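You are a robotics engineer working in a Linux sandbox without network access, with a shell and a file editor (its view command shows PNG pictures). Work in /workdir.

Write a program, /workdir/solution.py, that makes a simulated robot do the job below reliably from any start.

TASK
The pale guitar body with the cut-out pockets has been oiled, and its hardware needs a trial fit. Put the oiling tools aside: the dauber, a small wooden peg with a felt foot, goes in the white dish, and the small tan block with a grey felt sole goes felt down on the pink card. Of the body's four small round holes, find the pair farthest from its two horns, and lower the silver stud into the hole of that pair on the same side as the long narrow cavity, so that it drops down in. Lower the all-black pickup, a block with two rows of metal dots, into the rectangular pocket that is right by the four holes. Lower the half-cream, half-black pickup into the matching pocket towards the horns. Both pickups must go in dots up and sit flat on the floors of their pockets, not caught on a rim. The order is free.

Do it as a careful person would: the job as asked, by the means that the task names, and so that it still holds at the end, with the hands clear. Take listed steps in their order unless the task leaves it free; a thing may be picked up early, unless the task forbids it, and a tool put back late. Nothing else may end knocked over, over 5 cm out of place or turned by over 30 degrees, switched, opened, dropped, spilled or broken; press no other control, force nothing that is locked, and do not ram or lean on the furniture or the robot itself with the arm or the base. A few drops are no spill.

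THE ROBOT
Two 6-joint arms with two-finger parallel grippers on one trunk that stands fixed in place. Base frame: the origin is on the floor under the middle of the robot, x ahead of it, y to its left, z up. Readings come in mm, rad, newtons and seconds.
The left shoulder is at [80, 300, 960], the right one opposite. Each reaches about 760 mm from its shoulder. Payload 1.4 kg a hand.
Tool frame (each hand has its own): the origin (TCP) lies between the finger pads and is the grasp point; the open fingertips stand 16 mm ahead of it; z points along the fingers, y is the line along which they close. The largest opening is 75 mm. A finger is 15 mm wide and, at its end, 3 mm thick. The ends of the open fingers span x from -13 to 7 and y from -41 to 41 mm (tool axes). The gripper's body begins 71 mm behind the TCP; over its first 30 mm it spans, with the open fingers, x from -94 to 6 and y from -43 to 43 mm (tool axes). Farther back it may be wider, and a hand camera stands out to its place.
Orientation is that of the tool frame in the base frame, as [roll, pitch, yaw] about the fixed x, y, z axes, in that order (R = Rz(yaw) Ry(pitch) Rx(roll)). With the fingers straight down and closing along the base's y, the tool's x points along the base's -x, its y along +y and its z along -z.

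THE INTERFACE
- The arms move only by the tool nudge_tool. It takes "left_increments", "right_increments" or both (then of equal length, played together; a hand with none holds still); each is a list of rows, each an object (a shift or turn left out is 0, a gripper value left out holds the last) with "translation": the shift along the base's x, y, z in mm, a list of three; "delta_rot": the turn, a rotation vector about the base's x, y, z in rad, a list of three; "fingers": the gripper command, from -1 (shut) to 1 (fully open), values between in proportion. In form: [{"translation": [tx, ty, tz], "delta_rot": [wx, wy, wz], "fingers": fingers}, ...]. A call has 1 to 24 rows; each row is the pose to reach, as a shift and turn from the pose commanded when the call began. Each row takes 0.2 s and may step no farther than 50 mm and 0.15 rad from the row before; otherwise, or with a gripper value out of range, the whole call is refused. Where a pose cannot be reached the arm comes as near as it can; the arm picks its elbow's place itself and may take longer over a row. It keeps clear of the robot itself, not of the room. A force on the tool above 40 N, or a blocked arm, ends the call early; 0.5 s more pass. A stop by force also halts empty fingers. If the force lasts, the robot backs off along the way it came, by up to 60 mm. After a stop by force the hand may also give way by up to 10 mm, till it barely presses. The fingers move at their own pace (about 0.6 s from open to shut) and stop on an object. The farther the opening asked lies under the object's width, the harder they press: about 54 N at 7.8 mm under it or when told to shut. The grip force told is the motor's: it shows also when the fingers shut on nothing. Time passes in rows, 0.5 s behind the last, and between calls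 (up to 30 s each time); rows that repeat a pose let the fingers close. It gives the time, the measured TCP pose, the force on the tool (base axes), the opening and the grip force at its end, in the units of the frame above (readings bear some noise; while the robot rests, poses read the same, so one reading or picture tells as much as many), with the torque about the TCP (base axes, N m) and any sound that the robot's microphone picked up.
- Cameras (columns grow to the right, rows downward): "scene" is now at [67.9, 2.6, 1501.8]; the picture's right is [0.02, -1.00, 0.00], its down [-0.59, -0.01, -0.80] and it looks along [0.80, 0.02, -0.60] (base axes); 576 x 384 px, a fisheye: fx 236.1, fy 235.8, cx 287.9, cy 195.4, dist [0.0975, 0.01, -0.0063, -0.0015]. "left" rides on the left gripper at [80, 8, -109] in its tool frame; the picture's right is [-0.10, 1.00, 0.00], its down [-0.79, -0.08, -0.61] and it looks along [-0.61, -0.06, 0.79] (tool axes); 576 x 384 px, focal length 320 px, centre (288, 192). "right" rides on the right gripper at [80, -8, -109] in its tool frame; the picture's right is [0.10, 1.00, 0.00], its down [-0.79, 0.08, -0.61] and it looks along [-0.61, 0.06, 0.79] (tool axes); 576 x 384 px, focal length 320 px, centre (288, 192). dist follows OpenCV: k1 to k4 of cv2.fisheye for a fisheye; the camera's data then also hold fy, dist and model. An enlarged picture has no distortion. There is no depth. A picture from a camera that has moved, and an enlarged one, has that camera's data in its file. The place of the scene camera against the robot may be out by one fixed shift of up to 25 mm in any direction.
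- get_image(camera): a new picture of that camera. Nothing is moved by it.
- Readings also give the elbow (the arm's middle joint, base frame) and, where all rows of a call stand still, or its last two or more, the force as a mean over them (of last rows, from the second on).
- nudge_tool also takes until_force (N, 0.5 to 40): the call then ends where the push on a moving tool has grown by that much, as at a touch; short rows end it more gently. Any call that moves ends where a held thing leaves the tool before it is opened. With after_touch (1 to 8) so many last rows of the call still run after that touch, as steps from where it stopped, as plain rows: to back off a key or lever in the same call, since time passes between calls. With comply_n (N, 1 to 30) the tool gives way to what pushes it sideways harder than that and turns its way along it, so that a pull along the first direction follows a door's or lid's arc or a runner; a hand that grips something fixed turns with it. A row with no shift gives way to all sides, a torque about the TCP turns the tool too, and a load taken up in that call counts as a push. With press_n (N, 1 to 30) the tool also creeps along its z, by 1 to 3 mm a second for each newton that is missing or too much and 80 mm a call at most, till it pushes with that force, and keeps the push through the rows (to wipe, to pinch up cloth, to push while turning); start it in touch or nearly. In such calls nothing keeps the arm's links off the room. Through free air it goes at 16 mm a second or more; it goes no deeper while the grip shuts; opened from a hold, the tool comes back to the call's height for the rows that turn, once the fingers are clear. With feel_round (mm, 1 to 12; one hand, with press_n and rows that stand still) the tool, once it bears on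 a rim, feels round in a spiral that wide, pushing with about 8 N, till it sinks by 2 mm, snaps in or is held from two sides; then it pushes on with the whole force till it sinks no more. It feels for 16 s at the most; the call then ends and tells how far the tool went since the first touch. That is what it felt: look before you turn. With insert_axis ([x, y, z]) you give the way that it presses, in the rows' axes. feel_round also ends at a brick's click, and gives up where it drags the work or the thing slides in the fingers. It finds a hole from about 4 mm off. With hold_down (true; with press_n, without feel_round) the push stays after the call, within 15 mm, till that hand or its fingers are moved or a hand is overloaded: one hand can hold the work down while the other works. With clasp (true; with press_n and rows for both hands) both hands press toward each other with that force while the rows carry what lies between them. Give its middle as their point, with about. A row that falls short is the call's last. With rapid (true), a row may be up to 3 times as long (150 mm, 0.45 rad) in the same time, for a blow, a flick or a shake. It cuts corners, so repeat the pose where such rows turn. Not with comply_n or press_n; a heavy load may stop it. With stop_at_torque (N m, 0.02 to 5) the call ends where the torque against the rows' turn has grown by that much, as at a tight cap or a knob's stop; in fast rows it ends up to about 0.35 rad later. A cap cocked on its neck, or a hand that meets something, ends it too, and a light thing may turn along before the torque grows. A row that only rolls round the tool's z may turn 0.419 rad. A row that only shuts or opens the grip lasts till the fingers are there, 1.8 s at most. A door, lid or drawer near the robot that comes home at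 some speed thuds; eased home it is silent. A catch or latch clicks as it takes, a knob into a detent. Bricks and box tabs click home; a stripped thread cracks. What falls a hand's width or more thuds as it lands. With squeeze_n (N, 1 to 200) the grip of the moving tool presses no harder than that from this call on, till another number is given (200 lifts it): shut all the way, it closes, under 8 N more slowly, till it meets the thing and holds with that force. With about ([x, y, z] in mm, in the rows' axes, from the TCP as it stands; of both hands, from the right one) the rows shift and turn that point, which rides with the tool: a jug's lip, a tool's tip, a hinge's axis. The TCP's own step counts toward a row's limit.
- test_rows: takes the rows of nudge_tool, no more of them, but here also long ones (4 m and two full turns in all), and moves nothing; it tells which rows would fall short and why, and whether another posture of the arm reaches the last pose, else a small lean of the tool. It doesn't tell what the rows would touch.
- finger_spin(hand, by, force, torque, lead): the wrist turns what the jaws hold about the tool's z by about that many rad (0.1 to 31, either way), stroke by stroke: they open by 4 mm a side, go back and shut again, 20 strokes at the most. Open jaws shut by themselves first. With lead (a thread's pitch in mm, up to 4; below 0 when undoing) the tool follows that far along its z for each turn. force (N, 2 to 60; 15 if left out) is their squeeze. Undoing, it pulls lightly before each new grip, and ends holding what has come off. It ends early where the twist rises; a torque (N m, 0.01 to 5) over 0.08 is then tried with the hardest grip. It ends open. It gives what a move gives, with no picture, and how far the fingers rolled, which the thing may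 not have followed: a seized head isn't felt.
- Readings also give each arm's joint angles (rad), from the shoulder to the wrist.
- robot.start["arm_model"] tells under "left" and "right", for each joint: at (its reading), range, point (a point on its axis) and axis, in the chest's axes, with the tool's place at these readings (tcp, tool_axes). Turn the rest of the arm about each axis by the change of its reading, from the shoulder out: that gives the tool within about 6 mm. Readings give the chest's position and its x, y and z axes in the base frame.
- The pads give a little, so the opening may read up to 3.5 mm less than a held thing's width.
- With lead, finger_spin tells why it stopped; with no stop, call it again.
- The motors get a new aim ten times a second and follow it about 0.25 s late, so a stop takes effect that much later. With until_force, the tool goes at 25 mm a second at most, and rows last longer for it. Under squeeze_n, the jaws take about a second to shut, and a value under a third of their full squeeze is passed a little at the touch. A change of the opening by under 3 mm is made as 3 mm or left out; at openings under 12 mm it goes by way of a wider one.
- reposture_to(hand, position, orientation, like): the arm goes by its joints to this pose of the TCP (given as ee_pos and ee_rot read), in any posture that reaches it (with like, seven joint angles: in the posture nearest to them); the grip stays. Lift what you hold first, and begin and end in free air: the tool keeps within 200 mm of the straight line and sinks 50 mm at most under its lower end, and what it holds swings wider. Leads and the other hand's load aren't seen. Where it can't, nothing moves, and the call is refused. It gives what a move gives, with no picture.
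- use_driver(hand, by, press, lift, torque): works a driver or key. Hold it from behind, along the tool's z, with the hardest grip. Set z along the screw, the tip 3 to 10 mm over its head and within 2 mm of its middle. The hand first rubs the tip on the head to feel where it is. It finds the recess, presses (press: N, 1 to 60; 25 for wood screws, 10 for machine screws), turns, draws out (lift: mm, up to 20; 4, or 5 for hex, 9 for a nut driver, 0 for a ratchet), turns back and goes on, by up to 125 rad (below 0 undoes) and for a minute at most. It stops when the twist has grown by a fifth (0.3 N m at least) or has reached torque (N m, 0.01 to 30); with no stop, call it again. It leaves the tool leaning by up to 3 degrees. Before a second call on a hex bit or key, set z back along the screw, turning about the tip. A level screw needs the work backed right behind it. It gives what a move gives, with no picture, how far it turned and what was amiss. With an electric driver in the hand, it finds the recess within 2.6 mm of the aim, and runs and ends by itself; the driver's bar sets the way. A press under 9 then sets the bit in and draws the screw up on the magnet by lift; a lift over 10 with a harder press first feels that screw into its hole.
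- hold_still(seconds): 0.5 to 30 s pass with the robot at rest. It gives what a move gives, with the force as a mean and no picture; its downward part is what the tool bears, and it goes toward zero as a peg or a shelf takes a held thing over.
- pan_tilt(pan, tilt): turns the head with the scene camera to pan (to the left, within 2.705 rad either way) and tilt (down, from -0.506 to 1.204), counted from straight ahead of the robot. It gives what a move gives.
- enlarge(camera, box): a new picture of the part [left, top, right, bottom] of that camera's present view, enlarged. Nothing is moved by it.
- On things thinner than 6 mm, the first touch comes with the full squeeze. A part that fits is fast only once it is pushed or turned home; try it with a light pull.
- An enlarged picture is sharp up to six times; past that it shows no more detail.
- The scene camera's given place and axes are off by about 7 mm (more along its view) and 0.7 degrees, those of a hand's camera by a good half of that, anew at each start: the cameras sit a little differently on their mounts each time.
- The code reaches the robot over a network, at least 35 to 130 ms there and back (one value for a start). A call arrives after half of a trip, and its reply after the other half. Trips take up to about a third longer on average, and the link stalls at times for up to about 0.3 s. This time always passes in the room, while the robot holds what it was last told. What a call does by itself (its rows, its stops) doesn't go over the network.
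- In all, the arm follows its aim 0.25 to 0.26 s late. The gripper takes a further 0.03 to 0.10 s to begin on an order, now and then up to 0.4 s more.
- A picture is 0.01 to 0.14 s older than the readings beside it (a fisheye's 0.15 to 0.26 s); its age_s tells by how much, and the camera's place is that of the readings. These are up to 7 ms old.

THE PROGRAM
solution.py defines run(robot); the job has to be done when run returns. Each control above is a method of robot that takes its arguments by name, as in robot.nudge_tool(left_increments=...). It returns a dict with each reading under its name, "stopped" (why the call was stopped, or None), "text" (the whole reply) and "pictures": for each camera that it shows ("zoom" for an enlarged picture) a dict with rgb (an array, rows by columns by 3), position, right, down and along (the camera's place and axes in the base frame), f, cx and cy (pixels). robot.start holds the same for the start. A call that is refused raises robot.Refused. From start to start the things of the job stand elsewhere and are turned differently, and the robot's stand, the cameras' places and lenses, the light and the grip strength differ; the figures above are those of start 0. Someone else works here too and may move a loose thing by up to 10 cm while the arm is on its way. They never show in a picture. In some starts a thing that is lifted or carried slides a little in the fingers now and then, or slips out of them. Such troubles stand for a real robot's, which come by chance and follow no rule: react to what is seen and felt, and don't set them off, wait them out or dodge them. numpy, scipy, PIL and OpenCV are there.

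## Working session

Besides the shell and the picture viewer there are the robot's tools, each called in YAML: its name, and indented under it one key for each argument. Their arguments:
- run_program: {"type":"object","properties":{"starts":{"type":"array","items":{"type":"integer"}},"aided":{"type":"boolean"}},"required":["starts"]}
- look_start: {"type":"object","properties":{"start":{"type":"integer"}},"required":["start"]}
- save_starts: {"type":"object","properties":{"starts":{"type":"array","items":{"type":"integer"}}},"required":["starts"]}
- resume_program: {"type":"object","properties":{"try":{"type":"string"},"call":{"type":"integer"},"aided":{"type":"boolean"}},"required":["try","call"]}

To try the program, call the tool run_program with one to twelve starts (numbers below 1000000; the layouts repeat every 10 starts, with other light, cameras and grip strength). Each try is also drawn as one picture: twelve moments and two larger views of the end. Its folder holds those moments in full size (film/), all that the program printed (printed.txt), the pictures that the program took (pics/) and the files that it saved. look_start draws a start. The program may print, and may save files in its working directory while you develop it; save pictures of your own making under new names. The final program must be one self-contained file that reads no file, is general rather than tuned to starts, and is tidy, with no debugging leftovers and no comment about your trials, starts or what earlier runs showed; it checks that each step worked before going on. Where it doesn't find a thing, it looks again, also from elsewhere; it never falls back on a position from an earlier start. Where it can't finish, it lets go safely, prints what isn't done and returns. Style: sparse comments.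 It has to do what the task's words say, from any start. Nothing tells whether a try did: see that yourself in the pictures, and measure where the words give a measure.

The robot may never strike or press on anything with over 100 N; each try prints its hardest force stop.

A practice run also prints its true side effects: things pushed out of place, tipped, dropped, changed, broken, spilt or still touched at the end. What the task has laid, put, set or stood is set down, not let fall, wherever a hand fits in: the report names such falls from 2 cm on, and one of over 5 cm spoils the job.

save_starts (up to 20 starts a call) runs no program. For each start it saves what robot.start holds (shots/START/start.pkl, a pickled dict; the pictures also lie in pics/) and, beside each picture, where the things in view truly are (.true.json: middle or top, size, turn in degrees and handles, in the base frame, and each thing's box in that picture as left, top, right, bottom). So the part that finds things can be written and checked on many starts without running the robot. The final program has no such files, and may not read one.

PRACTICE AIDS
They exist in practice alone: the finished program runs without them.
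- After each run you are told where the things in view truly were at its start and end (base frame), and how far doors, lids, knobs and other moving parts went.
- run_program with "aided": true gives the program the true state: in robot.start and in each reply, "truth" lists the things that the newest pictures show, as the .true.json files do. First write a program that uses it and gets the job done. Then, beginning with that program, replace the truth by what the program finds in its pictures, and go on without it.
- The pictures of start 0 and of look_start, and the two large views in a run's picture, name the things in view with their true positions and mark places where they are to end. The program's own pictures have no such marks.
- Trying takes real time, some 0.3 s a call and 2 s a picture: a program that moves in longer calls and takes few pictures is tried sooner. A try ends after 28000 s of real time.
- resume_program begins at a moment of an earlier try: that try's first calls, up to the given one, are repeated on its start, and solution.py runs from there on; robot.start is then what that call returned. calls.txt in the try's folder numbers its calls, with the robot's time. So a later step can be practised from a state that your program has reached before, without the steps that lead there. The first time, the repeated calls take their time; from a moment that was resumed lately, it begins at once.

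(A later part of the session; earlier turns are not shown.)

```bash
cd /workdir && sed -n 1,400p solution.py
```

```text
"""Trial fit of guitar hardware: clears away the oiling tools, then seats a stud and two pickups."""
import itertools
from collections import Counter, namedtuple
from functools import partial

import cv2
import numpy as np
from scipy.linalg import block_diag
from scipy.spatial.transform import Rotation

UP = np.array([0.0, 0.0, 1.0])
DEG = np.pi / 180


class Failed(Exception):
    pass


# ---------------------------------------------------------------- geometry (mm, rad, 4 x 4 poses)

def pose(at=(0, 0, 0), rot=None):
    T = np.eye(4)
    T[:3, 3] = at
    if rot is not None:
        T[:3, :3] = turn(rot) if np.ndim(rot) == 1 else rot
    return T


def turn(vector):
    return cv2.Rodrigues(np.asarray(vector, float))[0]


def turn_between(A, B):
    return Rotation.from_matrix(B[:3, :3] @ A[:3, :3].T).as_rotvec()


def inv(T):
    return pose(-T[:3, :3].T @ T[:3, 3], T[:3, :3].T)


def apply(T, points):
    return np.asarray(points) @ T[:3, :3].T + T[:3, 3]


def nudged(T, twist):
    """T shifted by twist[:3] and turned about its own origin by twist[3:], both in the outer axes."""
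    return pose(T[:3, 3] + twist[:3], turn(twist[3:]) @ T[:3, :3])


def twist_between(A, B):
    return np.r_[B[:3, 3] - A[:3, 3], turn_between(A, B)]


def raised(T, height):
    return pose(T[:3, 3] + height * UP, T[:3, :3])


def unit(v):
    return v / np.maximum(np.linalg.norm(v, axis=-1, keepdims=True), 1e-9)


def wrap(angle):
    return (angle + np.pi) % (2 * np.pi) - np.pi


def bearing(v):
    return np.arctan2(v[1], v[0])


def lean_of(T):
    return np.arccos(np.clip(T[2, 2], -1, 1))


def spread(*sigmas):
    return np.diag(np.square(np.hstack(sigmas)))


def hand_axes(heading, tilt):
    """Tool axes with a level closing line and the fingers tilted from straight down towards the heading."""
    z = np.array([np.sin(tilt) * np.cos(heading), np.sin(tilt) * np.sin(heading), -np.cos(tilt)])
    y = np.array([-np.sin(heading), np.cos(heading), 0.0])
    return np.c_[np.cross(y, z), y, z]


def ring(radius, z, centre=(0, 0), count=24):
    a = np.arange(count) * 2 * np.pi / count
    return np.c_[centre[0] + radius * np.cos(a), centre[1] + radius * np.sin(a), np.full(count, z)]


def lathe(*profile):
    return np.vstack([ring(radius, z) for radius, z in profile])


def rounded(length, width, radius, z, y=0.0):
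    a = np.linspace(0, np.pi / 2, 5)
    corner = np.c_[length / 2 - radius * (1 - np.cos(a)), width / 2 - radius * (1 - np.sin(a))]
    half = np.vstack([corner, corner[::-1] * [-1, 1]])
    return np.c_[np.vstack([half, -half]) + [0, y], np.full(20, z)]


def slab(length, width, radius, low, high, y=0.0):
    return np.vstack([rounded(length, width, radius, z, y) for z in (low, high)])


def box(xs, ys, zs):
    return np.array(list(itertools.product(xs, ys, zs)), float)


def along(line, step):
    """Evenly spaced points of a polyline, with its direction at each."""
    run = np.r_[0, np.cumsum(np.linalg.norm(np.diff(line, axis=0), axis=1))]
    count = max(int(run[-1] / step), 1)
    s = (np.arange(count) + 0.5) * run[-1] / count
    i = np.clip(np.searchsorted(run, s) - 1, 0, len(line) - 2)
    direction = unit(line[i + 1] - line[i])
    return line[i] + direction * (s - run[i])[:, None], direction


def closed(line):
    return np.vstack([line, line[:1]])


def widened(image, radius):
    size = 2 * int(round(radius)) + 1
    return cv2.dilate(image, cv2.getStructuringElement(cv2.MORPH_ELLIPSE, (size, size)))


# ---------------------------------------------------------------- pictures and edge fitting

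class View:
    """One pinhole picture, prepared for edge search."""

    def __init__(self, picture):
        self.rgb = np.ascontiguousarray(picture["rgb"], np.uint8)
        self.f = float(picture["f"])
        self.centre = np.array([picture["cx"], picture["cy"]]) - 0.5
        self.size = np.array(self.rgb.shape[1::-1])
        u, _, v = np.linalg.svd(np.array([picture["right"], picture["down"], picture["along"]]).T)
        self.told = pose(picture["position"], u @ v)
        lab = cv2.cvtColor(self.rgb.astype(np.float32) / 255, cv2.COLOR_RGB2Lab)
        self.lab = np.dstack([cv2.GaussianBlur(lab[..., 0], (0, 0), 0.8), cv2.GaussianBlur(lab[..., 1:], (0, 0), 1.3)])
        self.hidden = np.zeros(self.rgb.shape[:2], np.uint8)

    def measure_tints(self, bench):
        """Colours against those of the bench, which fills most of this slice of the picture."""
        logs = np.log(cv2.GaussianBlur(self.rgb.astype(np.float32), (0, 0), 0.8) + 8)
        clipped = logs > np.log(258)
        shown = self.hidden[bench] == 0
        hues = (logs - logs[..., 1:2])[bench][shown & ~clipped[bench].any(2)]
        logs -= np.median(hues, 0) + np.median(logs[bench][shown][:, 1])
        red, green, blue = cv2.split(np.where(clipped, logs.max(2, keepdims=True), logs))
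        self.tint = np.where(self.hidden[..., None], 0, np.dstack([green, red - green, blue - green]))

    def likeness(self, tint, sigma, leeway=1):
        return np.exp(-0.5 * (((self.tint - np.float32(tint)) / np.float32(sigma)) ** 2).sum(2) / leeway)

    def pixels(self, points):
        return self.centre + self.f * points[..., :2] / np.maximum(points[..., 2:], 5.0)

    def inside(self, pixels, margin=4):
        return ((pixels >= margin) & (pixels < self.size - 1 - margin)).all(-1)

    def sample(self, image, pixels):
        pixels = pixels.astype(np.float32)
        return cv2.remap(image, pixels[..., 0], pixels[..., 1], cv2.INTER_LINEAR, borderMode=cv2.BORDER_REPLICATE)

    def cover(self, solids, margin=3):
        """Mask of convex solids given in the camera's frame."""
        mask = np.zeros(self.rgb.shape[:2], np.uint8)
        for solid in solids:
            solid = solid[solid[:, 2] > 10]
            if len(solid) > 2:
                corners = np.clip(self.pixels(solid), -9999, 9999).round().astype(np.int32)
                cv2.fillConvexPoly(mask, cv2.convexHull(corners), 1)
        return cv2.dilate(mask, np.ones((2 * margin + 1,) * 2, np.uint8))


class Edges:
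    """Edge points of a model in one view; the outside lies to the left of each direction in the picture.

    A point's shade is the Lab change expected on the way out, or zero where any change will do.
    """

    def __init__(self, view, T, points, directions, shades, hidden=None):
        seen = apply(T, points)
        pixels = view.pixels(seen)
        keep = view.inside(pixels) & (seen[:, 2] > 20)
        at = pixels[keep].round().astype(int)
        free = view.hidden[at[:, 1], at[:, 0]] == 0
        keep[keep] = free if hidden is None else free & (hidden[at[:, 1], at[:, 0]] == 0)
        self.view, self.points, self.shades, self.pixels = view, points[keep], shades[keep], pixels[keep]
        ahead = unit(view.pixels(apply(T, self.points + 0.05 * directions[keep])) - self.pixels)
        self.normals = np.c_[ahead[:, 1], -ahead[:, 0]]

    def motions(self, T):
        """How each point's pixel moves with a twist of the model in the camera's axes."""
        seen = apply(T, self.points)
        shift = np.zeros((len(seen), 2, 3))
        shift[:, 0, 0] = shift[:, 1, 1] = 1
        shift[:, :, 2] = -seen[:, :2] / seen[:, 2:]
        shift *= self.view.f / seen[:, 2, None, None]
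        return np.dstack([shift, np.cross((seen - T[:3, 3])[:, None], shift)])

    def strength(self, change):
        expected = np.einsum("n...c,nc->n...", change, self.shades)
        free = ~self.shades.any(1)
        expected[free] = np.linalg.norm(change[free] * [1, 1.5, 1.5], axis=-1)
        return expected

    def search(self, reach):
        """Distance along each normal to the likeliest edge, and that edge's contrast."""
        steps = np.arange(-reach - 1, reach + 1.01, 0.5)
        line = self.pixels[:, None] + self.normals[:, None] * steps[:, None]
        side = self.normals[:, None, ::-1] * [1, -1]
        profile = sum(self.view.sample(self.view.lab, line + k * side) for k in (-1.2, 0, 1.2)) / 3
        slope, steps = self.strength(profile[:, 2:] - profile[:, :-2]), steps[2:-2]
        before, here, after = slope[:, :-2], slope[:, 1:-1], slope[:, 2:]
        merit = np.where((here > before) & (here >= after), np.clip(here, 0, 10), 0)
        merit = merit * np.exp(-0.5 * (steps / reach) ** 2)
        best = np.arange(len(merit)), merit.argmax(1)
        a, b, c = before[best], here[best], after[best]
        offset = np.clip(0.25 * (a - c) / np.minimum(a - 2 * b + c, -1e-6), -0.5, 0.5)
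        return steps[best[1]] + offset, np.where(merit[best] > 0, b, 0)

    def best_shift(self, reach, step):
        """The picture shift that lays these edges best on the picture's own."""
        if len(self.points) < 8:
            return np.zeros(2)
        smooth = cv2.GaussianBlur(self.view.lab, (0, 0), 0.6 * step)
        grid = np.arange(-(reach // step), reach // step + 1) * step
        shifts = np.array(list(itertools.product(grid, grid)), float)
        spots = self.pixels[:, None] + shifts
        across = 0.5 * step * self.normals[:, None]
        change = self.view.sample(smooth, spots + across) - self.view.sample(smooth, spots - across)
        across = across[..., ::-1] * [1, -1]
        lengthwise = self.view.sample(smooth, spots + across) - self.view.sample(smooth, spots - across)
        slope = self.strength(change)
        merit = slope / (np.abs(slope) + 2 * np.linalg.norm(lengthwise, axis=-1) + 1.5)
        merit = (merit * self.view.inside(spots) * (self.view.sample(self.view.hidden, spots) == 0)).mean(0)
        return shifts[merit.argmax()]


Fit = namedtuple("Fit", "x cov share hits merit")
NEAR = [8, 8, 6, 4, 4, 3, 2]  # reaches of the edge search in pixels, round by round


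def fit(views, model, place, prior, reaches, shift=None, start=None):
    """Finds the parameters x, with the prior N(0, prior), that lay a model's edges on pictures of one camera.

    place(x) is the model's pose in the camera's frame; shift = (reach, step) first slides it over the first picture.
    """
    x = np.zeros(len(prior)) if start is None else np.array(start, float)
    known = np.linalg.inv(prior)
    T = place(x)
    twists = np.array([twist_between(T, place(x + d)) / d.sum() for d in np.diag(1e-3 * np.sqrt(np.diag(prior)))]).T
    if shift:
        edges = model(views[0], T)
        goal = edges.pixels + edges.best_shift(*shift)
        for _ in range(3 if len(goal) else 0):
            T = place(x)
            J = edges.motions(T).reshape(-1, 6) @ twists
            miss = (goal - views[0].pixels(apply(T, edges.points))).ravel()
            weight = 2.0 / len(goal)
            x = x + np.linalg.solve(known + weight * J.T @ J, weight * J.T @ miss - known @ x)
    for least in reaches:
        T = place(x)
        A, b, found = known.copy(), -known @ x, np.zeros(0)
        for view in views:
            edges = model(view, T)
            if len(edges.points) < 3:
                continue
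            scale = view.f / apply(T, edges.points)[:, 2]
            reach = max(least, round(0.7 * np.median(scale)))
            miss, contrast = edges.search(reach)
            J = np.einsum("nij,ni->nj", edges.motions(T), edges.normals) @ twists
            trust = (contrast > 0.8) * np.minimum(contrast / 4, 1) / (1 + (3 * miss / reach) ** 2) ** 2
            # Neighbouring points share their errors, so many of them count no more than a few dozen.
            weight = trust / (0.15 * reach ** 2) * min(1, 60 / len(miss))
            A += J.T @ (J * weight[:, None])
            b += J.T @ (weight * miss)
            found = np.r_[found, contrast * (np.abs(miss) < np.maximum(1.3, 0.5 * scale))]
        x = x + np.linalg.solve(A, b)
    hits, count = int((found > 1.2).sum()), max(len(found), 1)
    return Fit(x, np.linalg.inv(A), hits / count, hits, np.minimum(found / 10, 1).sum() / count)


def best_fit(views, model, place, prior, shift, start=None):
    """Tries nearer and wider searches, with and without sliding first, till one finds most of the edges."""
    fits = []
    for reaches, slide in itertools.product((NEAR, [24, 24, 20, 16, 12, 12] + NEAR), (shift, None)):
        fits.append(fit(views, model, place, prior, reaches, slide, start))
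        if fits[-1].share > 0.8:
            break
    return max(fits, key=lambda found: found.hits)


class Shape:
    """A thing as a stack of convex solids, the lowest last, each with the shade of its outline and its tint.

    Marks show between two elevations; the sole's solids show from below only.
    """

    def __init__(self, solids, marks=(), sole=()):
        self.solids, self.marks, self.sole = list(solids), marks, list(sole)
        self.tints = list(dict.fromkeys(tint for _, _, tint in self.solids + self.sole))
        self.points = np.vstack([solid for solid, _, _ in solids])
        self.skin = np.vstack([along(closed(solid), 4)[0] for solid, _, _ in solids])
        self.middle = self.points[:, 2].max() / 2 * UP

    def stencil(self, view, T, corner, size):
        """A square of the picture with the thing drawn in it, a channel to each of its tints."""
        eye, stencil = inv(T)[:3, 3], np.zeros((size, size, len(self.tints)), np.float32)
        for solid, _, tint in sorted(self.solids + self.sole * int(eye[2] < 0),
                                     key=lambda part: -np.linalg.norm(part[0].mean(0) - eye)):
            corners = (view.pixels(apply(T, solid)) - corner).round().astype(np.int32)
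            cv2.fillConvexPoly(stencil, cv2.convexHull(corners), [float(tint == one) for one in self.tints])
        return stencil

    def outline(self, view, T):
        eye, hulls = inv(T)[:3, 3], []
        solids, shades, _ = zip(*self.solids, *self.sole * int(eye[2] < 0))
        for solid in solids:
            pixels = view.pixels(apply(T, solid)).astype(np.float32)
            order = cv2.convexHull(pixels, clockwise=False, returnPoints=False)[:, 0]
            hulls.append((solid[order], pixels[order]))
        spacing = max(0.5, 3.0 * T[2, 3] / view.f)
        found = []
        for k, ((corners, _), shade) in enumerate(zip(hulls, shades)):
            if shade is None:
                continue
            points, directions = along(closed(corners), spacing)
            pixels = view.pixels(apply(T, points))
            keep = np.ones(len(points), bool)
            foremost = eye[2] < 0 and k == len(hulls) - 1
            for _, other in [] if foremost else hulls[:k] + hulls[k + 1:]:
                sides = unit(np.roll(other, -1, 0) - other)
                offset = pixels[:, None] - other
                keep &= (sides[:, 0] * offset[..., 1] - sides[:, 1] * offset[..., 0]).min(1) < 0.3
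            found.append((points[keep], directions[keep], np.tile(shade, (keep.sum(), 1))))
        for line, shade, lowest, highest in self.marks:
            if lowest < unit(eye - line.mean(0))[2] <= highest:
                points, directions = along(closed(line[::-1]), spacing)
                found.append((points, directions, np.tile(shade, (len(points), 1))))
        return [np.vstack(column).astype(float) for column in zip(*found)]


# ---------------------------------------------------------------- the things of the job, each in its own frame

BENCH, TOP, FLOOR = 900.0, 942.0, 924.0  # heights of the bench, the guitar's top and its pickup pockets' floors
DISH_HEIGHT = 36.3
ANY, LIGHTER, DARKER = (0, 0, 0), (1, 0, 0), (-1, 0, 0)

# Edge of the guitar's top face in tenths of a millimetre; the horns point along -y, the long cavity lies at -x.
CONTOUR = np.array([pair.split(",") for pair in """
1004,-2159 1043,-2138 1079,-2111 1100,-2090 1136,-2043 1157,-2003 1179,-1948 1193,-1890 1203,-1816 1204,-1741
1198,-1667 1187,-1608 1156,-1493 1098,-1340 1001,-1122 980,-1066 959,-995 939,-893 931,-803 932,-744 942,-655 967,-554
998,-470 1029,-402 1086,-297 1231,-54 1319,102 1394,248 1438,342 1503,509 1540,622 1584,780 1609,882 1632,1014
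1644,1117 1646,1207 1639,1311 1623,1399 1595,1499 1543,1623 1485,1727 1395,1846 1333,1910 1287,1948 1226,1991
1161,2028 1107,2054 1010,2090 909,2119 763,2146 644,2159 510,2168 331,2171 123,2167 -100,2169 -500,2155 -653,2138
-756,2123 -844,2104 -972,2066 -1056,2034 -1110,2009 -1163,1981 -1226,1941 -1274,1906 -1342,1847 -1394,1794 -1432,1748
-1475,1687 -1535,1584 -1578,1489 -1602,1419 -1618,1361 -1639,1244 -1645,1169 -1646,1095 -1643,1020 -1630,902 -1604,770
-1555,598 -1495,446 -1421,299 -1337,159 -1278,72 -1127,-132 -1061,-231 -1025,-296 -993,-363 -978,-405 -962,-463
-955,-507 -953,-581 -958,-641 -967,-685 -997,-784 -1059,-936 -1079,-992 -1094,-1050 -1105,-1109 -1108,-1183
-1104,-1243 -1086,-1315 -1057,-1383 -1025,-1434 -985,-1478 -963,-1497 -912,-1529 -884,-1539 -830,-1450 -771,-1383
-725,-1345 -688,-1320 -647,-1301 -605,-1287 -531,-1277 -487,-1281 -443,-1291 -402,-1309 -366,-1335 -336,-1368
-314,-1407 -303,-1412 -301,-1397 -317,-1234 -328,-1223 -370,-1208 -383,-1200 -389,-1187 -402,-1128 -413,-1119
-442,-1111 -468,-1097 -528,-1092 -587,-1100 -615,-1109 -653,-1132 -721,-1190 -749,-1200 -808,-1208 -837,-1202
-893,-1182 -935,-1139 -950,-1114 -957,-1055 -953,-1025 -924,-957 -868,-909 -797,-885 -784,-878 -775,-866 -770,-852
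-769,-345 -772,-301 -884,-8 -931,68 -942,78 -1034,127 -1053,150 -1141,450 -1157,474 -1213,525 -1227,550 -1246,607
-1232,740 -1233,770 -1319,1055 -1319,1070 -1308,1098 -1266,1160 -1244,1179 -1088,1230 -1058,1233 -1044,1229 -984,1185
-973,1174 -960,1148 -644,122 -633,94 -624,82 -611,75 -597,71 -567,69 -552,72 -526,85 -454,104 -445,116 -420,202
-411,214 -398,221 -383,224 273,239 303,236 315,229 325,217 331,188 329,128 336,116 379,105 391,96 399,83 401,68 401,9
396,-20 385,-31 372,-37 342,-41 329,-49 323,-153 317,-166 305,-176 292,-181 262,-184 -423,-202 -498,-198 -572,-210
-585,-217 -595,-228 -602,-257 -604,-734 -598,-748 -588,-759 -575,-766 -441,-777 -292,-778 -39,-769 274,-767 304,-769
318,-774 329,-784 335,-798 339,-827 339,-872 346,-885 390,-893 404,-899 415,-909 421,-923 425,-952 424,-1012 420,-1026
411,-1038 398,-1045 383,-1048 353,-1048 343,-1057 340,-1146 327,-1173 315,-1182 300,-1185 241,-1182 226,-1186
224,-1201 228,-1305 228,-1663 231,-1678 247,-1680 306,-1676 351,-1677 454,-1690 512,-1705 568,-1725 662,-1771
723,-1814 768,-1853 808,-1897 853,-1956 883,-2008 907,-2062 925,-2119 933,-2163 946,-2171 961,-2173
""".split()], float) / 10
HOLES = np.array([[-47.0, 85.6], [34.4, 87.3], [-42.6, 41.5], [31.1, 49.3]])
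HOLE_RADIUS = 4.9

# Seen edges of one finger in the tool's frame, with y counted outward from its pad.
FINGER = np.array([[5.99, 25.02, -53.7], [5.78, 7.59, -11.8], [5.62, 2.79, 15.63], [5.27, 0, 15.07], [-5.99, 0, 15.0],
                   [-26.58, 0.24, -9.74]])


def guitar_edges(step):
    rims = [closed(ring(HOLE_RADIUS, 0, hole)[::-1]) for hole in HOLES]
    lines = [along(closed(np.c_[CONTOUR, np.zeros(len(CONTOUR))]), step)] + [along(rim, step / 2) for rim in rims]
    points, directions = (np.vstack(column) for column in zip(*lines))
    return points, -directions, np.tile(DARKER, (len(points), 1)).astype(float)


GUITAR_EDGES = guitar_edges(3.0)
BRIDGE_POCKET = pose((-5.4, 1.3, FLOOR - TOP), 0.5 * DEG * UP)
NECK_POCKET = pose((-4.2, -97.2, FLOOR - TOP), 0.4 * DEG * UP)
STUD_HOLE = pose((-47.0, 84.4, 916 - TOP))
```

```bash
cd /workdir && sed -n 400,830p solution.py
```

```text
def guitar_relief():
    """Heights over the guitar's own frame, a millimetre to the cell, with its origin at cell (250, 250)."""
    top = cv2.fillPoly(np.zeros((500, 500), np.uint8), [(CONTOUR[:, ::-1] + 250).round().astype(np.int32)], 1)
    body = cv2.morphologyEx(top, cv2.MORPH_CLOSE, cv2.getStructuringElement(cv2.MORPH_ELLIPSE, (61, 61)))
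    relief = np.where(body, 911.0, BENCH)
    relief[208:284, 230:274] = relief[210:285, 131:174] = FLOOR
    relief[219:274, 72:162] = 911.0
    return np.where(top, TOP, relief).astype(np.float32)


RELIEF = guitar_relief()

# Tints against the bench's colour (logarithms of green, red over green, blue over green) and their spreads.
TINTS = {"orange": ((-0.7, 0.22, -0.46), (0.5, 0.09, 0.11)), "tan": ((-0.05, 0.08, -0.22), (0.25, 0.05, 0.07)),
         "white": ((-0.15, -0.09, 0.06), (0.25, 0.035, 0.035)), "pink": ((-0.08, 0.2, 0.24), (0.4, 0.12, 0.08)),
         "black": ((-1.15, -0.09, 0.11), (0.7, 0.06, 0.06)), "cream": ((0.2, -0.06, 0.01), (0.22, 0.12, 0.14)),
         "chrome": ((-0.5, -0.09, 0.06), (0.7, 0.045, 0.045)), "steel": ((-0.5, -0.01, -0.01), (0.22, 0.06, 0.06)),
         "wood": ((-0.3, 0.17, -0.38), (0.5, 0.12, 0.16)), "grey": ((-0.1, -0.09, 0.04), (0.45, 0.04, 0.05))}
WOOD = (0.3, -0.3, -0.9)


class Thing:
    """period: the turn about its upright after which it looks the same (0 if round). probes: (points, tint, weight).

    grips: (heading in its own frame, width, distance short of its middle), taken at grip_height.
    astray: it has fallen, so that it may lie any way up and on anything.
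    plans: the last plan views that showed it, before and since a fall.
    """

    def __init__(self, name, shape, probes, period, foot, grips=(), grip_height=0.0):
        self.name, self.shape, self.probes, self.period, self.foot = name, shape, probes, period, foot
        self.grips, self.grip_height = grips, grip_height
        self.T, self.astray, self.plans = None, False, []

    def attitudes(self, leans):
        spins = np.arange(0, max(self.period, DEG), 45 * DEG)
        return [turn(yaw * DEG * UP) @ turn([lean * DEG, 0, 0]) @ turn(spin * UP)
                for lean in leans for spin in (spins if lean % 180 else [0]) for yaw in range(0, 360, 15)]

    def swivelled(self, T, angle):
        middle = apply(T, self.shape.middle)
        return pose(middle, angle * UP) @ pose(-middle) @ T

    def alike(self, A, B):
        """Whether the thing looks much the same in two attitudes."""
        between = inv(A) @ B
        spin = wrap(bearing(between[:, 0]) * 2 * np.pi / self.period) * self.period / (2 * np.pi) if self.period else 0
        return max(lean_of(between), abs(spin)) < 20 * DEG


def pickup(name, half):
    marks = [(ring(2.4, 18.4, (9.93 * i, y), 10), ANY, 0.25, 1) for i in np.arange(6) - 2.5 for y in (-8.65, 8.65)]
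    rim = np.roll(rounded(65.7, 16.7, 8.35, 18.4, 8.7), 3, 0)[:16]
    marks.append((np.vstack([rim, rim * [-1, -1, 1]]), ANY, -0.12, 0.45))
    solids = [(slab(66, 33.5, 6.8, 1.6, 15.8), LIGHTER, "black")]
    solids += [(slab(65.7, 16.7, 8.35, 15.8, 18.4, y), LIGHTER if tint == "black" else ANY, tint)
               for y, tint in ((-8.7, "black"), (8.7, half))]
    rows = [box((-27, -10, 10, 27), (4 * side, 13 * side), [18.4]) for side in (-1, 1)]
    if half == "black":
        probes = [(slab(60, 28, 7, 4, 18.4)[::2], "black", 1), (np.vstack(rows), "cream", -0.7)]
    else:
        probes = [(rows[0], "black", 0.5), (rows[1], "cream", 0.5), (rows[1], "black", -0.7)]
    probes.append((rounded(96, 66, 25, 9)[::2], "black", -1.3))
    return Thing(name, Shape(solids, marks, [(slab(66.5, 34, 3, 0, 1.6), ANY, "grey")]), probes,
                 np.pi if half == "black" else 2 * np.pi, 12, ((0, 34, 0), (0, 34, 14), (np.pi / 2, 66, 0)), 19.5)


def make_things():
    stud = Shape([(lathe((6.45, 31.8), (6.45, 34.6), (3.7, 36.5)), ANY, "chrome"),
                  (lathe((3.2, 24.9), (3.2, 31.8)), ANY, "chrome"),
                  (lathe((3.9, 0), (4.55, 1), (4.55, 24.9)), ANY, "chrome")])
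    dauber = Shape([(lathe((13, 10), (13, 17.7), (11.4, 20.5), (7.7, 25.7)), WOOD, "wood"),
                    (lathe((7, 25.7), (8.95, 59.8), (5.2, 63.8)), WOOD, "wood"),
                    (lathe((13, 0), (13, 10)), ANY, "grey")])
    block = Shape([(np.vstack([slab(52.5, 31.5, 0.5, 6, 32), slab(59.2, 38.2, 3.2, 10, 28)]), WOOD, "wood"),
                   (slab(60, 40, 1.5, 0, 6), ANY, "grey")])
    round_block = np.vstack([box((-38, 38), (-12, 12), [32]), box([0], (-28, 28), [32])])
    dish = Shape([(lathe((26.4, 0), (36, 31)), ANY, "white"), (lathe((37.9, 31), (37.9, DISH_HEIGHT)), None, "white")],
                 [(ring(37.4, DISH_HEIGHT, count=48), (-0.8, 0.3, 0.5), 0.25, 1)])
    card = Shape([(slab(127, 76, 0.5, 0.5, 1.8), (0, -0.8, 0.6), "pink")])
    return (
        Thing("dauber", dauber, [(box([0], [0], (22, 32, 42, 52, 62)), "orange", 1),
                                 (box([0], (-18, 18), (40, 60)), "orange", -1)], 0, 0, ((0, 17.5, 0),), 53),
        Thing("felt block", block, [(box((-22, 0, 22), (-12, 12), [32]), "tan", 1), (round_block, "tan", -1)],
              np.pi, 12, ((0, 39, 0), (np.pi / 2, 59, 0)), 23),
        pickup("cream and black pickup", "cream"),
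        pickup("black pickup", "black"),
        Thing("stud", stud, [(box([0], [0], (4, 9, 14, 19)), "steel", 0.5), (ring(3, 36, count=4), "chrome", 0.5),
                             (box([0], (-10, 10), (10, 20)), "steel", -0.4), (ring(11, 36, count=6), "chrome", -0.5)],
              0, 0, ((0, 13, 0),), 33.2),
        Thing("white dish", dish, [(np.vstack([ring(12, 36, count=4), ring(27, 36, count=8)]), "white", 1),
                                   (ring(50, 36, count=8), "white", -1)], 0, 12),
        Thing("pink card", card, [(box((-55, 0, 55), (-30, 30), [2]), "pink", 1),
                                  (box((-75, 0, 75), (-50, 50), [2]), "pink", -1)], np.pi, 12))


# ---------------------------------------------------------------- the arms

PAD = np.array([-1.5, 0, 7.0])  # the middle of the pads' ends, where things are taken


def finger_edges(gap):
    points, directions = [], []
    for side in (1, -1):
        line = FINGER * [1, side, 1] + [0, side * gap / 2, 0]
        for a, b, count in zip(line, line[1:], (12, 12, 2, 5, 12)):
            points.append(np.linspace(a + 0.15 * (b - a), b - 0.15 * (b - a), count))
            directions.append(np.tile(-side * unit(b - a), (count, 1)))
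    points = np.vstack(points)
    return points, np.vstack(directions), np.tile(LIGHTER, (len(points), 1)).astype(float)


def hand_solids(gap):
    """The fingers and the gripper's body as convex solids in the tool's frame."""
    tip = np.vstack([FINGER[1:], [[-6, 2.8, 15.6], [-27, 6, -12], [6, 0, -12]]])
    root = np.vstack([FINGER[[0, 1, 5]], [[6, 0, -12], [6, 0, -71], [6, 25, -71], [-60, 0, -71], [-60, 25, -71]]])
    fingers = [part * [1, side, 1] + [0, side * gap / 2, 0] for side in (1, -1) for part in (tip, root)]
    return fingers + [box((-94, 6), (-43, 43), (-101, -71))]


class Arm:
    """One arm. The world's frame is the one the head camera sees; the arm learns how its readings differ from it."""

    UPPER, FORE, WRIST = 264.0, 252.2, 74.0
    WRIST_CENTRE = np.array([-43.6, 0, -166.5])
    # Errors: the base's twist, joints two to five, droop with reach, the tool's twist, and a twist that holds nearby.
    PRIOR = spread([15, 15, 4], np.array([0.3, 0.3, 1.0]) * DEG, np.array([0.4, 0.5, 2, 1.8, 0.2]) * DEG,
                   [3] * 3, np.array([1.5, 1.5, 3.5]) * DEG, [2] * 3, [0.3 * DEG] * 3)
    BANDS = np.array([5, 10, 7, 6, 5, 4.5]) / 1000  # how far each joint trails its aim through friction and play
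    PLAY = 0.0025  # the first joint's share of that which its reading does not show
    STIFFNESS = np.array([80, 80, 80, 10, 10, 10]) * 1000.0  # of the joints' drives, N mm per rad
    FLEX = 0.45  # mm per N by which the readings sink under a push while the tool stands still

    def __init__(self, robot, side):
        self.robot, self.side, self.state = robot, side, robot.start
        self.sign = 1 if side == "left" else -1
        self.shoulder = np.array([60.0, 300.0 * self.sign, 960.0])
        self.lens = View(robot.start["pictures"][side])
        self.told_mount = self.mount = inv(self.reading) @ self.lens.told
        self.error, self.cov = np.zeros(len(self.PRIOR)), self.PRIOR.copy()
        self.last_look = self.reading
        self.slack, self.play = np.zeros(6), 0.0
        self.calibrated = False
        self.held = self.hold = self.first_hold = self.origin = None

    @property
    def reading(self):
        axes = Rotation.from_euler("xyz", self.state[self.side + "_ee_rot"]).as_matrix()
        return pose(self.state[self.side + "_ee_pos"], axes)

    @property
    def gap(self):
        return self.state[self.side + "_finger_gap"]

    @property
    def swing(self):
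        """The first joint's turn to the left; the two arms count it in mirrored ways."""
        return -self.sign * self.state[self.side + "_joint angles"][0]

    @property
    def tool(self):
        return self.corrected(self.reading)

    def azimuth(self, point):
        return bearing(point[:2] - self.shoulder[:2])

    def posture(self, reading):
        """Places and axes of the joints, and how much room the tightest of them has left (rad)."""
        centre = apply(reading, self.WRIST_CENTRE)
        azimuth = self.azimuth(centre)
        out, across = np.array([np.cos(azimuth), np.sin(azimuth), 0]), np.array([-np.sin(azimuth), np.cos(azimuth), 0])
        fingers = reading[:3, 2]
        link = unit(fingers - (fingers @ across) * across)
        shoulder, wrist = self.shoulder + 20 * out, centre - self.WRIST * link
        span = np.linalg.norm(wrist - shoulder)
        straight = (span ** 2 - self.UPPER ** 2 - self.FORE ** 2) / (2 * self.UPPER * self.FORE)
        bend = np.arccos(np.clip(straight, -1, 1))
        slant = np.arctan2((wrist - shoulder) @ out, wrist[2] - shoulder[2])
        upper = slant - bend * self.FORE / (self.UPPER + self.FORE)
        elbow = shoulder + self.UPPER * (np.sin(upper) * out + np.cos(upper) * UP)
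        pitch = wrap(np.arctan2(link @ out, link[2]) - upper - bend) - 0.24
        hinge = np.cross(across, link)
        roll = np.arctan2(hinge @ reading[:3, 1], hinge @ reading[:3, 0])
        room = min(bend - 0.25 - 5 * max(straight - 1, 0), 2.7 - bend, 4 * (1.51 - abs(pitch)), 2.0 - abs(roll),
                   1.35 - abs(np.arcsin(fingers @ across)), 2 * (upper + 0.6))
        return [(shoulder - 20 * out, UP), (shoulder, across), (elbow, across), (wrist, across), (centre, hinge),
                (centre, fingers)], room

    def screws(self, reading):
        """The tool's twist for a unit turn of each joint, a row to the joint."""
        joints, _ = self.posture(reading)
        return np.array([np.r_[np.cross(axis, reading[:3, 3] - point), axis] for point, axis in joints])

    def nearness(self, reading):
        twist = twist_between(self.last_look, reading)
        return np.exp(-(np.linalg.norm(twist[:3]) + 150 * np.linalg.norm(twist[3:])) / 250)

    def arrive(self, reading):
        """Lets the error that held near the last look fade on the way to this one."""
        fade = np.r_[np.ones(17), np.full(6, min(self.nearness(reading), 0.99))]
        self.error = fade * self.error
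        self.cov = np.outer(fade, fade) * self.cov + (1 - fade ** 2) * self.PRIOR
        if self.nearness(reading) < 0.999:
            loose = self.screws(reading) * np.array([[1.2], [0.3], [0.3], [0.5], [2.5], [2.5]]) / 1000
            self.cov[17:, 17:] += loose.T @ loose
        self.last_look = reading

    def corrector(self, reading):
        """The tool's pose in the world at this reading, as a function of the errors."""
        screws, near = self.screws(reading), self.nearness(reading)
        droop = screws[1] * (np.linalg.norm(reading[:2, 3] - self.shoulder[:2]) - 500) / 100

        def corrected(error):
            base = nudged(pose(self.shoulder), error[:6]) @ pose(-self.shoulder)
            twist = np.r_[self.play, error[6:10], 0] @ screws + error[10] * droop + near * error[17:]
            return base @ nudged(reading, twist) @ pose(error[11:14], error[14:17])
        return corrected

    def corrected(self, reading):
        return self.corrector(reading)(self.error)

    def reading_for(self, T):
        reading = T
        for _ in range(3):
            reading = reading @ inv(self.corrected(reading)) @ T
        return reading

    def room(self, T):
        base = nudged(pose(self.shoulder), self.error[:6]) @ pose(-self.shoulder)
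        return self.posture(inv(base) @ T @ inv(pose(self.error[11:14], self.error[14:17])))[1]

    def eased(self, T):
        """T with the fingers tilted outward as far as it takes to be in reach."""
        azimuth = self.azimuth(T[:3, 3])
        tilts = [nudged(T, np.r_[0, 0, 0, np.sin(azimuth), -np.cos(azimuth), 0] * k * DEG) for k in range(25)]
        return max(tilts, key=lambda tilted: min(self.room(tilted), 0.2))

    def above(self, T, height):
        """T raised and drawn back along the fingers' heading, which keeps it in reach."""
        return self.eased(pose(T[:3, 3] + height * (UP - 0.6 * T[:3, 2] * [1, 1, 0]), T[:3, :3]))

    def body(self, gap):
        """Points on the fingers, the gripper and the camera, in the tool's frame."""
        camera = apply(self.mount, box((-13, 0, 13), (-13, 13), (-28, -14, 0)))
        lines = [FINGER * [1, side, 1] + [0, side * gap / 2, 0] for side in (1, -1)]
        lines += [box([6], [side * gap / 2], (15, -71)) for side in (1, -1)]
        return np.vstack([camera, *hand_solids(gap), *(along(line, 5)[0] for line in lines)])

    def command(self, start, aims, gap=None):
        twists = [twist_between(start, aim) for aim in aims]
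        rows = [{"translation": twist[:3].tolist(), "delta_rot": twist[3:].tolist()} for twist in twists]
        if gap is not None:
            rows = [dict(row, fingers=float(np.clip(gap / 37.5 - 1, -1, 1))) for row in rows]
        try:
            self.state = self.robot.nudge_tool(**{self.side + "_increments": rows})
        except self.robot.Refused as why:
            raise Failed(f"a move of the {self.side} arm was refused: {why}")

    def aims(self, poses):
        """What to command for these readings so that each joint's slack is taken up on the way, and the slack then."""
        slack, aims = self.slack, []
        taken_up = slack @ self.screws(self.reading)
        for before, T in zip([self.reading] + poses, poses):
            screws = self.screws(T)
            limit = np.maximum(self.BANDS, np.abs(slack))
            turns = np.linalg.lstsq(screws.T, twist_between(before, T), rcond=1e-6)[0]
            slack = np.clip(slack + 4 * turns, -limit, limit)
            aims.append(nudged(T, slack @ screws - taken_up))
        return aims, slack

    def send(self, poses, gap=None):
        """Goes through these readings in one call, and learns from where it ends how much slack is taken up."""
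        aims, slack = self.aims(poses)
        screws = self.screws(poses[-1])
        swing = self.swing
        self.command(self.reading, aims, gap)
        play = np.clip(self.play + swing - self.swing, -self.PLAY, self.PLAY)
        miss = twist_between(poses[-1], self.reading) + (play - self.play) * screws[0]
        doubt = spread(0.5 * self.BANDS) @ screws
        slack = slack - 0.7 * doubt @ np.linalg.solve(screws.T @ doubt + spread([0.7] * 3, [0.002] * 3), miss)
        self.slack, self.play = np.clip(slack, -1.2 * self.BANDS, 1.2 * self.BANDS), play
        if self.state["stopped"]:
            raise Failed(f"the {self.side} arm was stopped: {self.state['stopped']}")

    def loaded(self, reading, force):
        """The aim at which the soft joints push straight down with this force while the tool stays at the reading."""
        aim, pads = reading, apply(reading, PAD)
        for (point, axis), stiffness in zip(self.posture(reading)[0][::-1], self.STIFFNESS[::-1]):
            aim = pose(point, axis * (axis @ np.cross(pads - point, -force * UP)) / stiffness) @ pose(-point) @ aim
        return aim

    def press(self, force, sink, approach=()):
        """Pushes straight down on what may give way by about that far, and eases off again where it got to.

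        The approach, pairs of a reading and a force, is played first.
        """
        start, light = approach[-1] if approach else (self.reading, 0)
        ramp = np.minimum(np.arange(1, 12) / 8, 1)
        poses, forces = zip(*approach, *((raised(start, -s * sink), light + s * (force - light)) for s in ramp))
        aims, self.slack = self.aims(list(poses))
        lead = twist_between(poses[-1], aims[-1])
        aims = [self.reading, *map(self.loaded, aims, forces)]
        for first in range(1, len(aims), 24):
            self.command(aims[first - 1], aims[first:first + 24])
            if self.state["stopped"]:  # a stop takes the push off by itself
                self.slack = np.zeros(6)
                return
        rest = nudged(raised(start, min(self.reading[2, 3] - start[2, 3] + self.FLEX * force, 0)), lead)
        self.command(aims[-1], [self.loaded(rest, s * force) for s in np.linspace(1, 0, 7)[1:]])

    def path(self, start, goal, step):
        """Readings between two, along an arc round the shoulder."""
        swing = wrap(self.azimuth(goal[:3, 3]) - self.azimuth(start[:3, 3]))

        def swung(T, angle):
            return pose(self.shoulder, angle * UP) @ pose(-self.shoulder) @ T
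        twist = twist_between(start, swung(goal, -swing))
        radius = max(np.linalg.norm(T[:2, 3] - self.shoulder[:2]) for T in (start, goal))
        length = np.hypot(np.linalg.norm(twist[:3]), radius * swing)
        count = int(max(length / step, (np.linalg.norm(twist[3:]) + abs(swing)) / 0.085, 3)) + 1
        return [swung(nudged(start, s * twist), s * swing) for s in np.arange(1, count + 1) / count]

    def travel(self, *goals, step=22, gap=None):
        poses = [self.reading]
        for goal in goals:
            poses += self.path(poses[-1], goal, step)
        for first in range(1, len(poses), 24):
            shift = twist_between(poses[first - 1], self.reading)
            self.send([nudged(T, shift) for T in poses[first:first + 24]], gap)

    def move(self, *goals, **options):
        self.travel(*map(self.reading_for, goals), **options)

    def settle(self, goal, across=1.0, height=1.5, angle=0.8 * DEG, tries=5):
        before = np.inf
        for left in range(tries, -1, -1):
            miss = twist_between(self.tool, goal)
            there = np.linalg.norm(miss[:2]) < across and abs(miss[2]) < height and np.linalg.norm(miss[3:]) < angle
            blocked, before = -miss[2] > max(0.75 * before, 7), abs(miss[2])
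            if there or blocked or not left:
                return there
            self.move(nudged(self.tool, 0.8 * miss), step=8)

    def set_gap(self, gap):
        self.send([self.reading] * 2, gap)

    def check_grip(self):
        self.state = self.robot.hold_still(seconds=1.0)
        if self.held and self.gap < 2.5:
            print(f"the {self.held.name} slipped out of the fingers")
            self.held.astray = True
            self.held.T = self.held = None

    def park(self):
        self.travel(pose((300, 560 * self.sign, 1100), hand_axes(48 * DEG * self.sign, 35 * DEG)))


# ---------------------------------------------------------------- what stands where

class World:
    """The bench as the head camera and the hand cameras see it."""

    CORNER, CELLS = np.array([320.0, -740.0]), (300, 740)  # the mapped area, 2 mm to the cell

    def __init__(self, robot):
        self.robot = robot
        self.things = make_things()
        self.dish = self.things[5]
        self.guitar = self.lens = self.plan = None
        self.pan, self.eye_errors = 0.0, {}
        cells = np.indices(self.CELLS).transpose(1, 2, 0)
        self.grid = np.dstack([self.CORNER + 2.0 * cells, np.full(self.CELLS, BENCH)])

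    def ground(self, points):
        cell = np.clip(apply(inv(self.guitar), points)[..., :2] + 250.5, 0, 499).astype(int)
        return RELIEF[cell[..., 0], cell[..., 1]]

    def heights(self, margin, but=None):
        """Height map of the guitar and the known things, widened by the margin."""
        heights = self.ground(self.grid)
        for thing in self.things:
            if thing.T is not None and thing is not but:
                points = apply(thing.T, thing.shape.points)
                corners = ((points[:, :2] - self.CORNER)[:, ::-1] / 2).round().astype(np.int32)
                patch = cv2.fillConvexPoly(np.zeros_like(heights), cv2.convexHull(corners), points[:, 2].max())
                heights = np.maximum(heights, patch)
        return widened(heights, margin / 2)

    def cell(self, points):
        cell = np.clip((points[..., :2] - self.CORNER) / 2 + 0.5, 0, np.array(self.CELLS) - 1).astype(int)
        return cell[..., 0], cell[..., 1]

    def taken(self, heights):
        """Map of where the bench is not bare."""
        tint = self.plan.sample(self.plan.tint, self.plan.pixels(apply(inv(self.plan.told), self.grid)))
        return np.uint8((np.abs(tint) > [0.45, 0.06, 0.08]).any(2) | (heights > BENCH + 1))

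    def clearance(self, heights, points):
        return (points[..., 2] - heights[self.cell(points)]).min()

    def guitar_model(self, view, T):
        tall = [apply(thing.T, thing.shape.points) for thing in self.things if thing.T is not None]
        hidden = view.cover([apply(T @ inv(self.guitar), points) for points in tall if points[:, 2].max() > TOP + 3])
        return Edges(view, T, *GUITAR_EDGES, hidden)

    def model(self, thing, near, depth=np.inf):
        """A thing's edges up to that depth behind its middle, less those that are hidden while it is near that pose."""
        def edges(view, T):
            points, directions, shades = thing.shape.outline(view, T)
            camera = T @ inv(near)
            eye, at = inv(camera)[:3, 3], apply(near, points)
            rays = at[:, None] + unit(eye - at)[:, None] * np.arange(5.0, 120, 4)[:, None]
            seen = (self.ground(rays) < rays[..., 2] + 1).all(1) & (points[:, :2] @ unit(inv(T)[:2, 3]) > -depth)
            if self.dish.T is not None and thing is not self.dish:
                wall = np.abs(np.linalg.norm(rays[..., :2] - self.dish.T[:2, 3], axis=2) - 35) < 3
                seen &= ~(wall & (rays[..., 2] < BENCH + DISH_HEIGHT)).any(1)
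            nearer = np.linalg.norm((near[:3, 3] - eye)[:2]) - 15
            before = [apply(camera @ other.T, other.shape.points) for other in self.things
                      if other.T is not None and other is not thing and other.grips
                      and (np.linalg.norm((other.T[:3, 3] - eye)[:2]) < nearer or other.T[2, 3] > near[2, 3] + 1)]
            return Edges(view, T, points[seen], directions[seen], shades[seen], view.cover(before))
        return edges

    # ---- head camera

    @property
    def eye_error(self):
        return self.eye_errors.get(self.pan, np.eye(4))

    def aim_head(self, pan):
```

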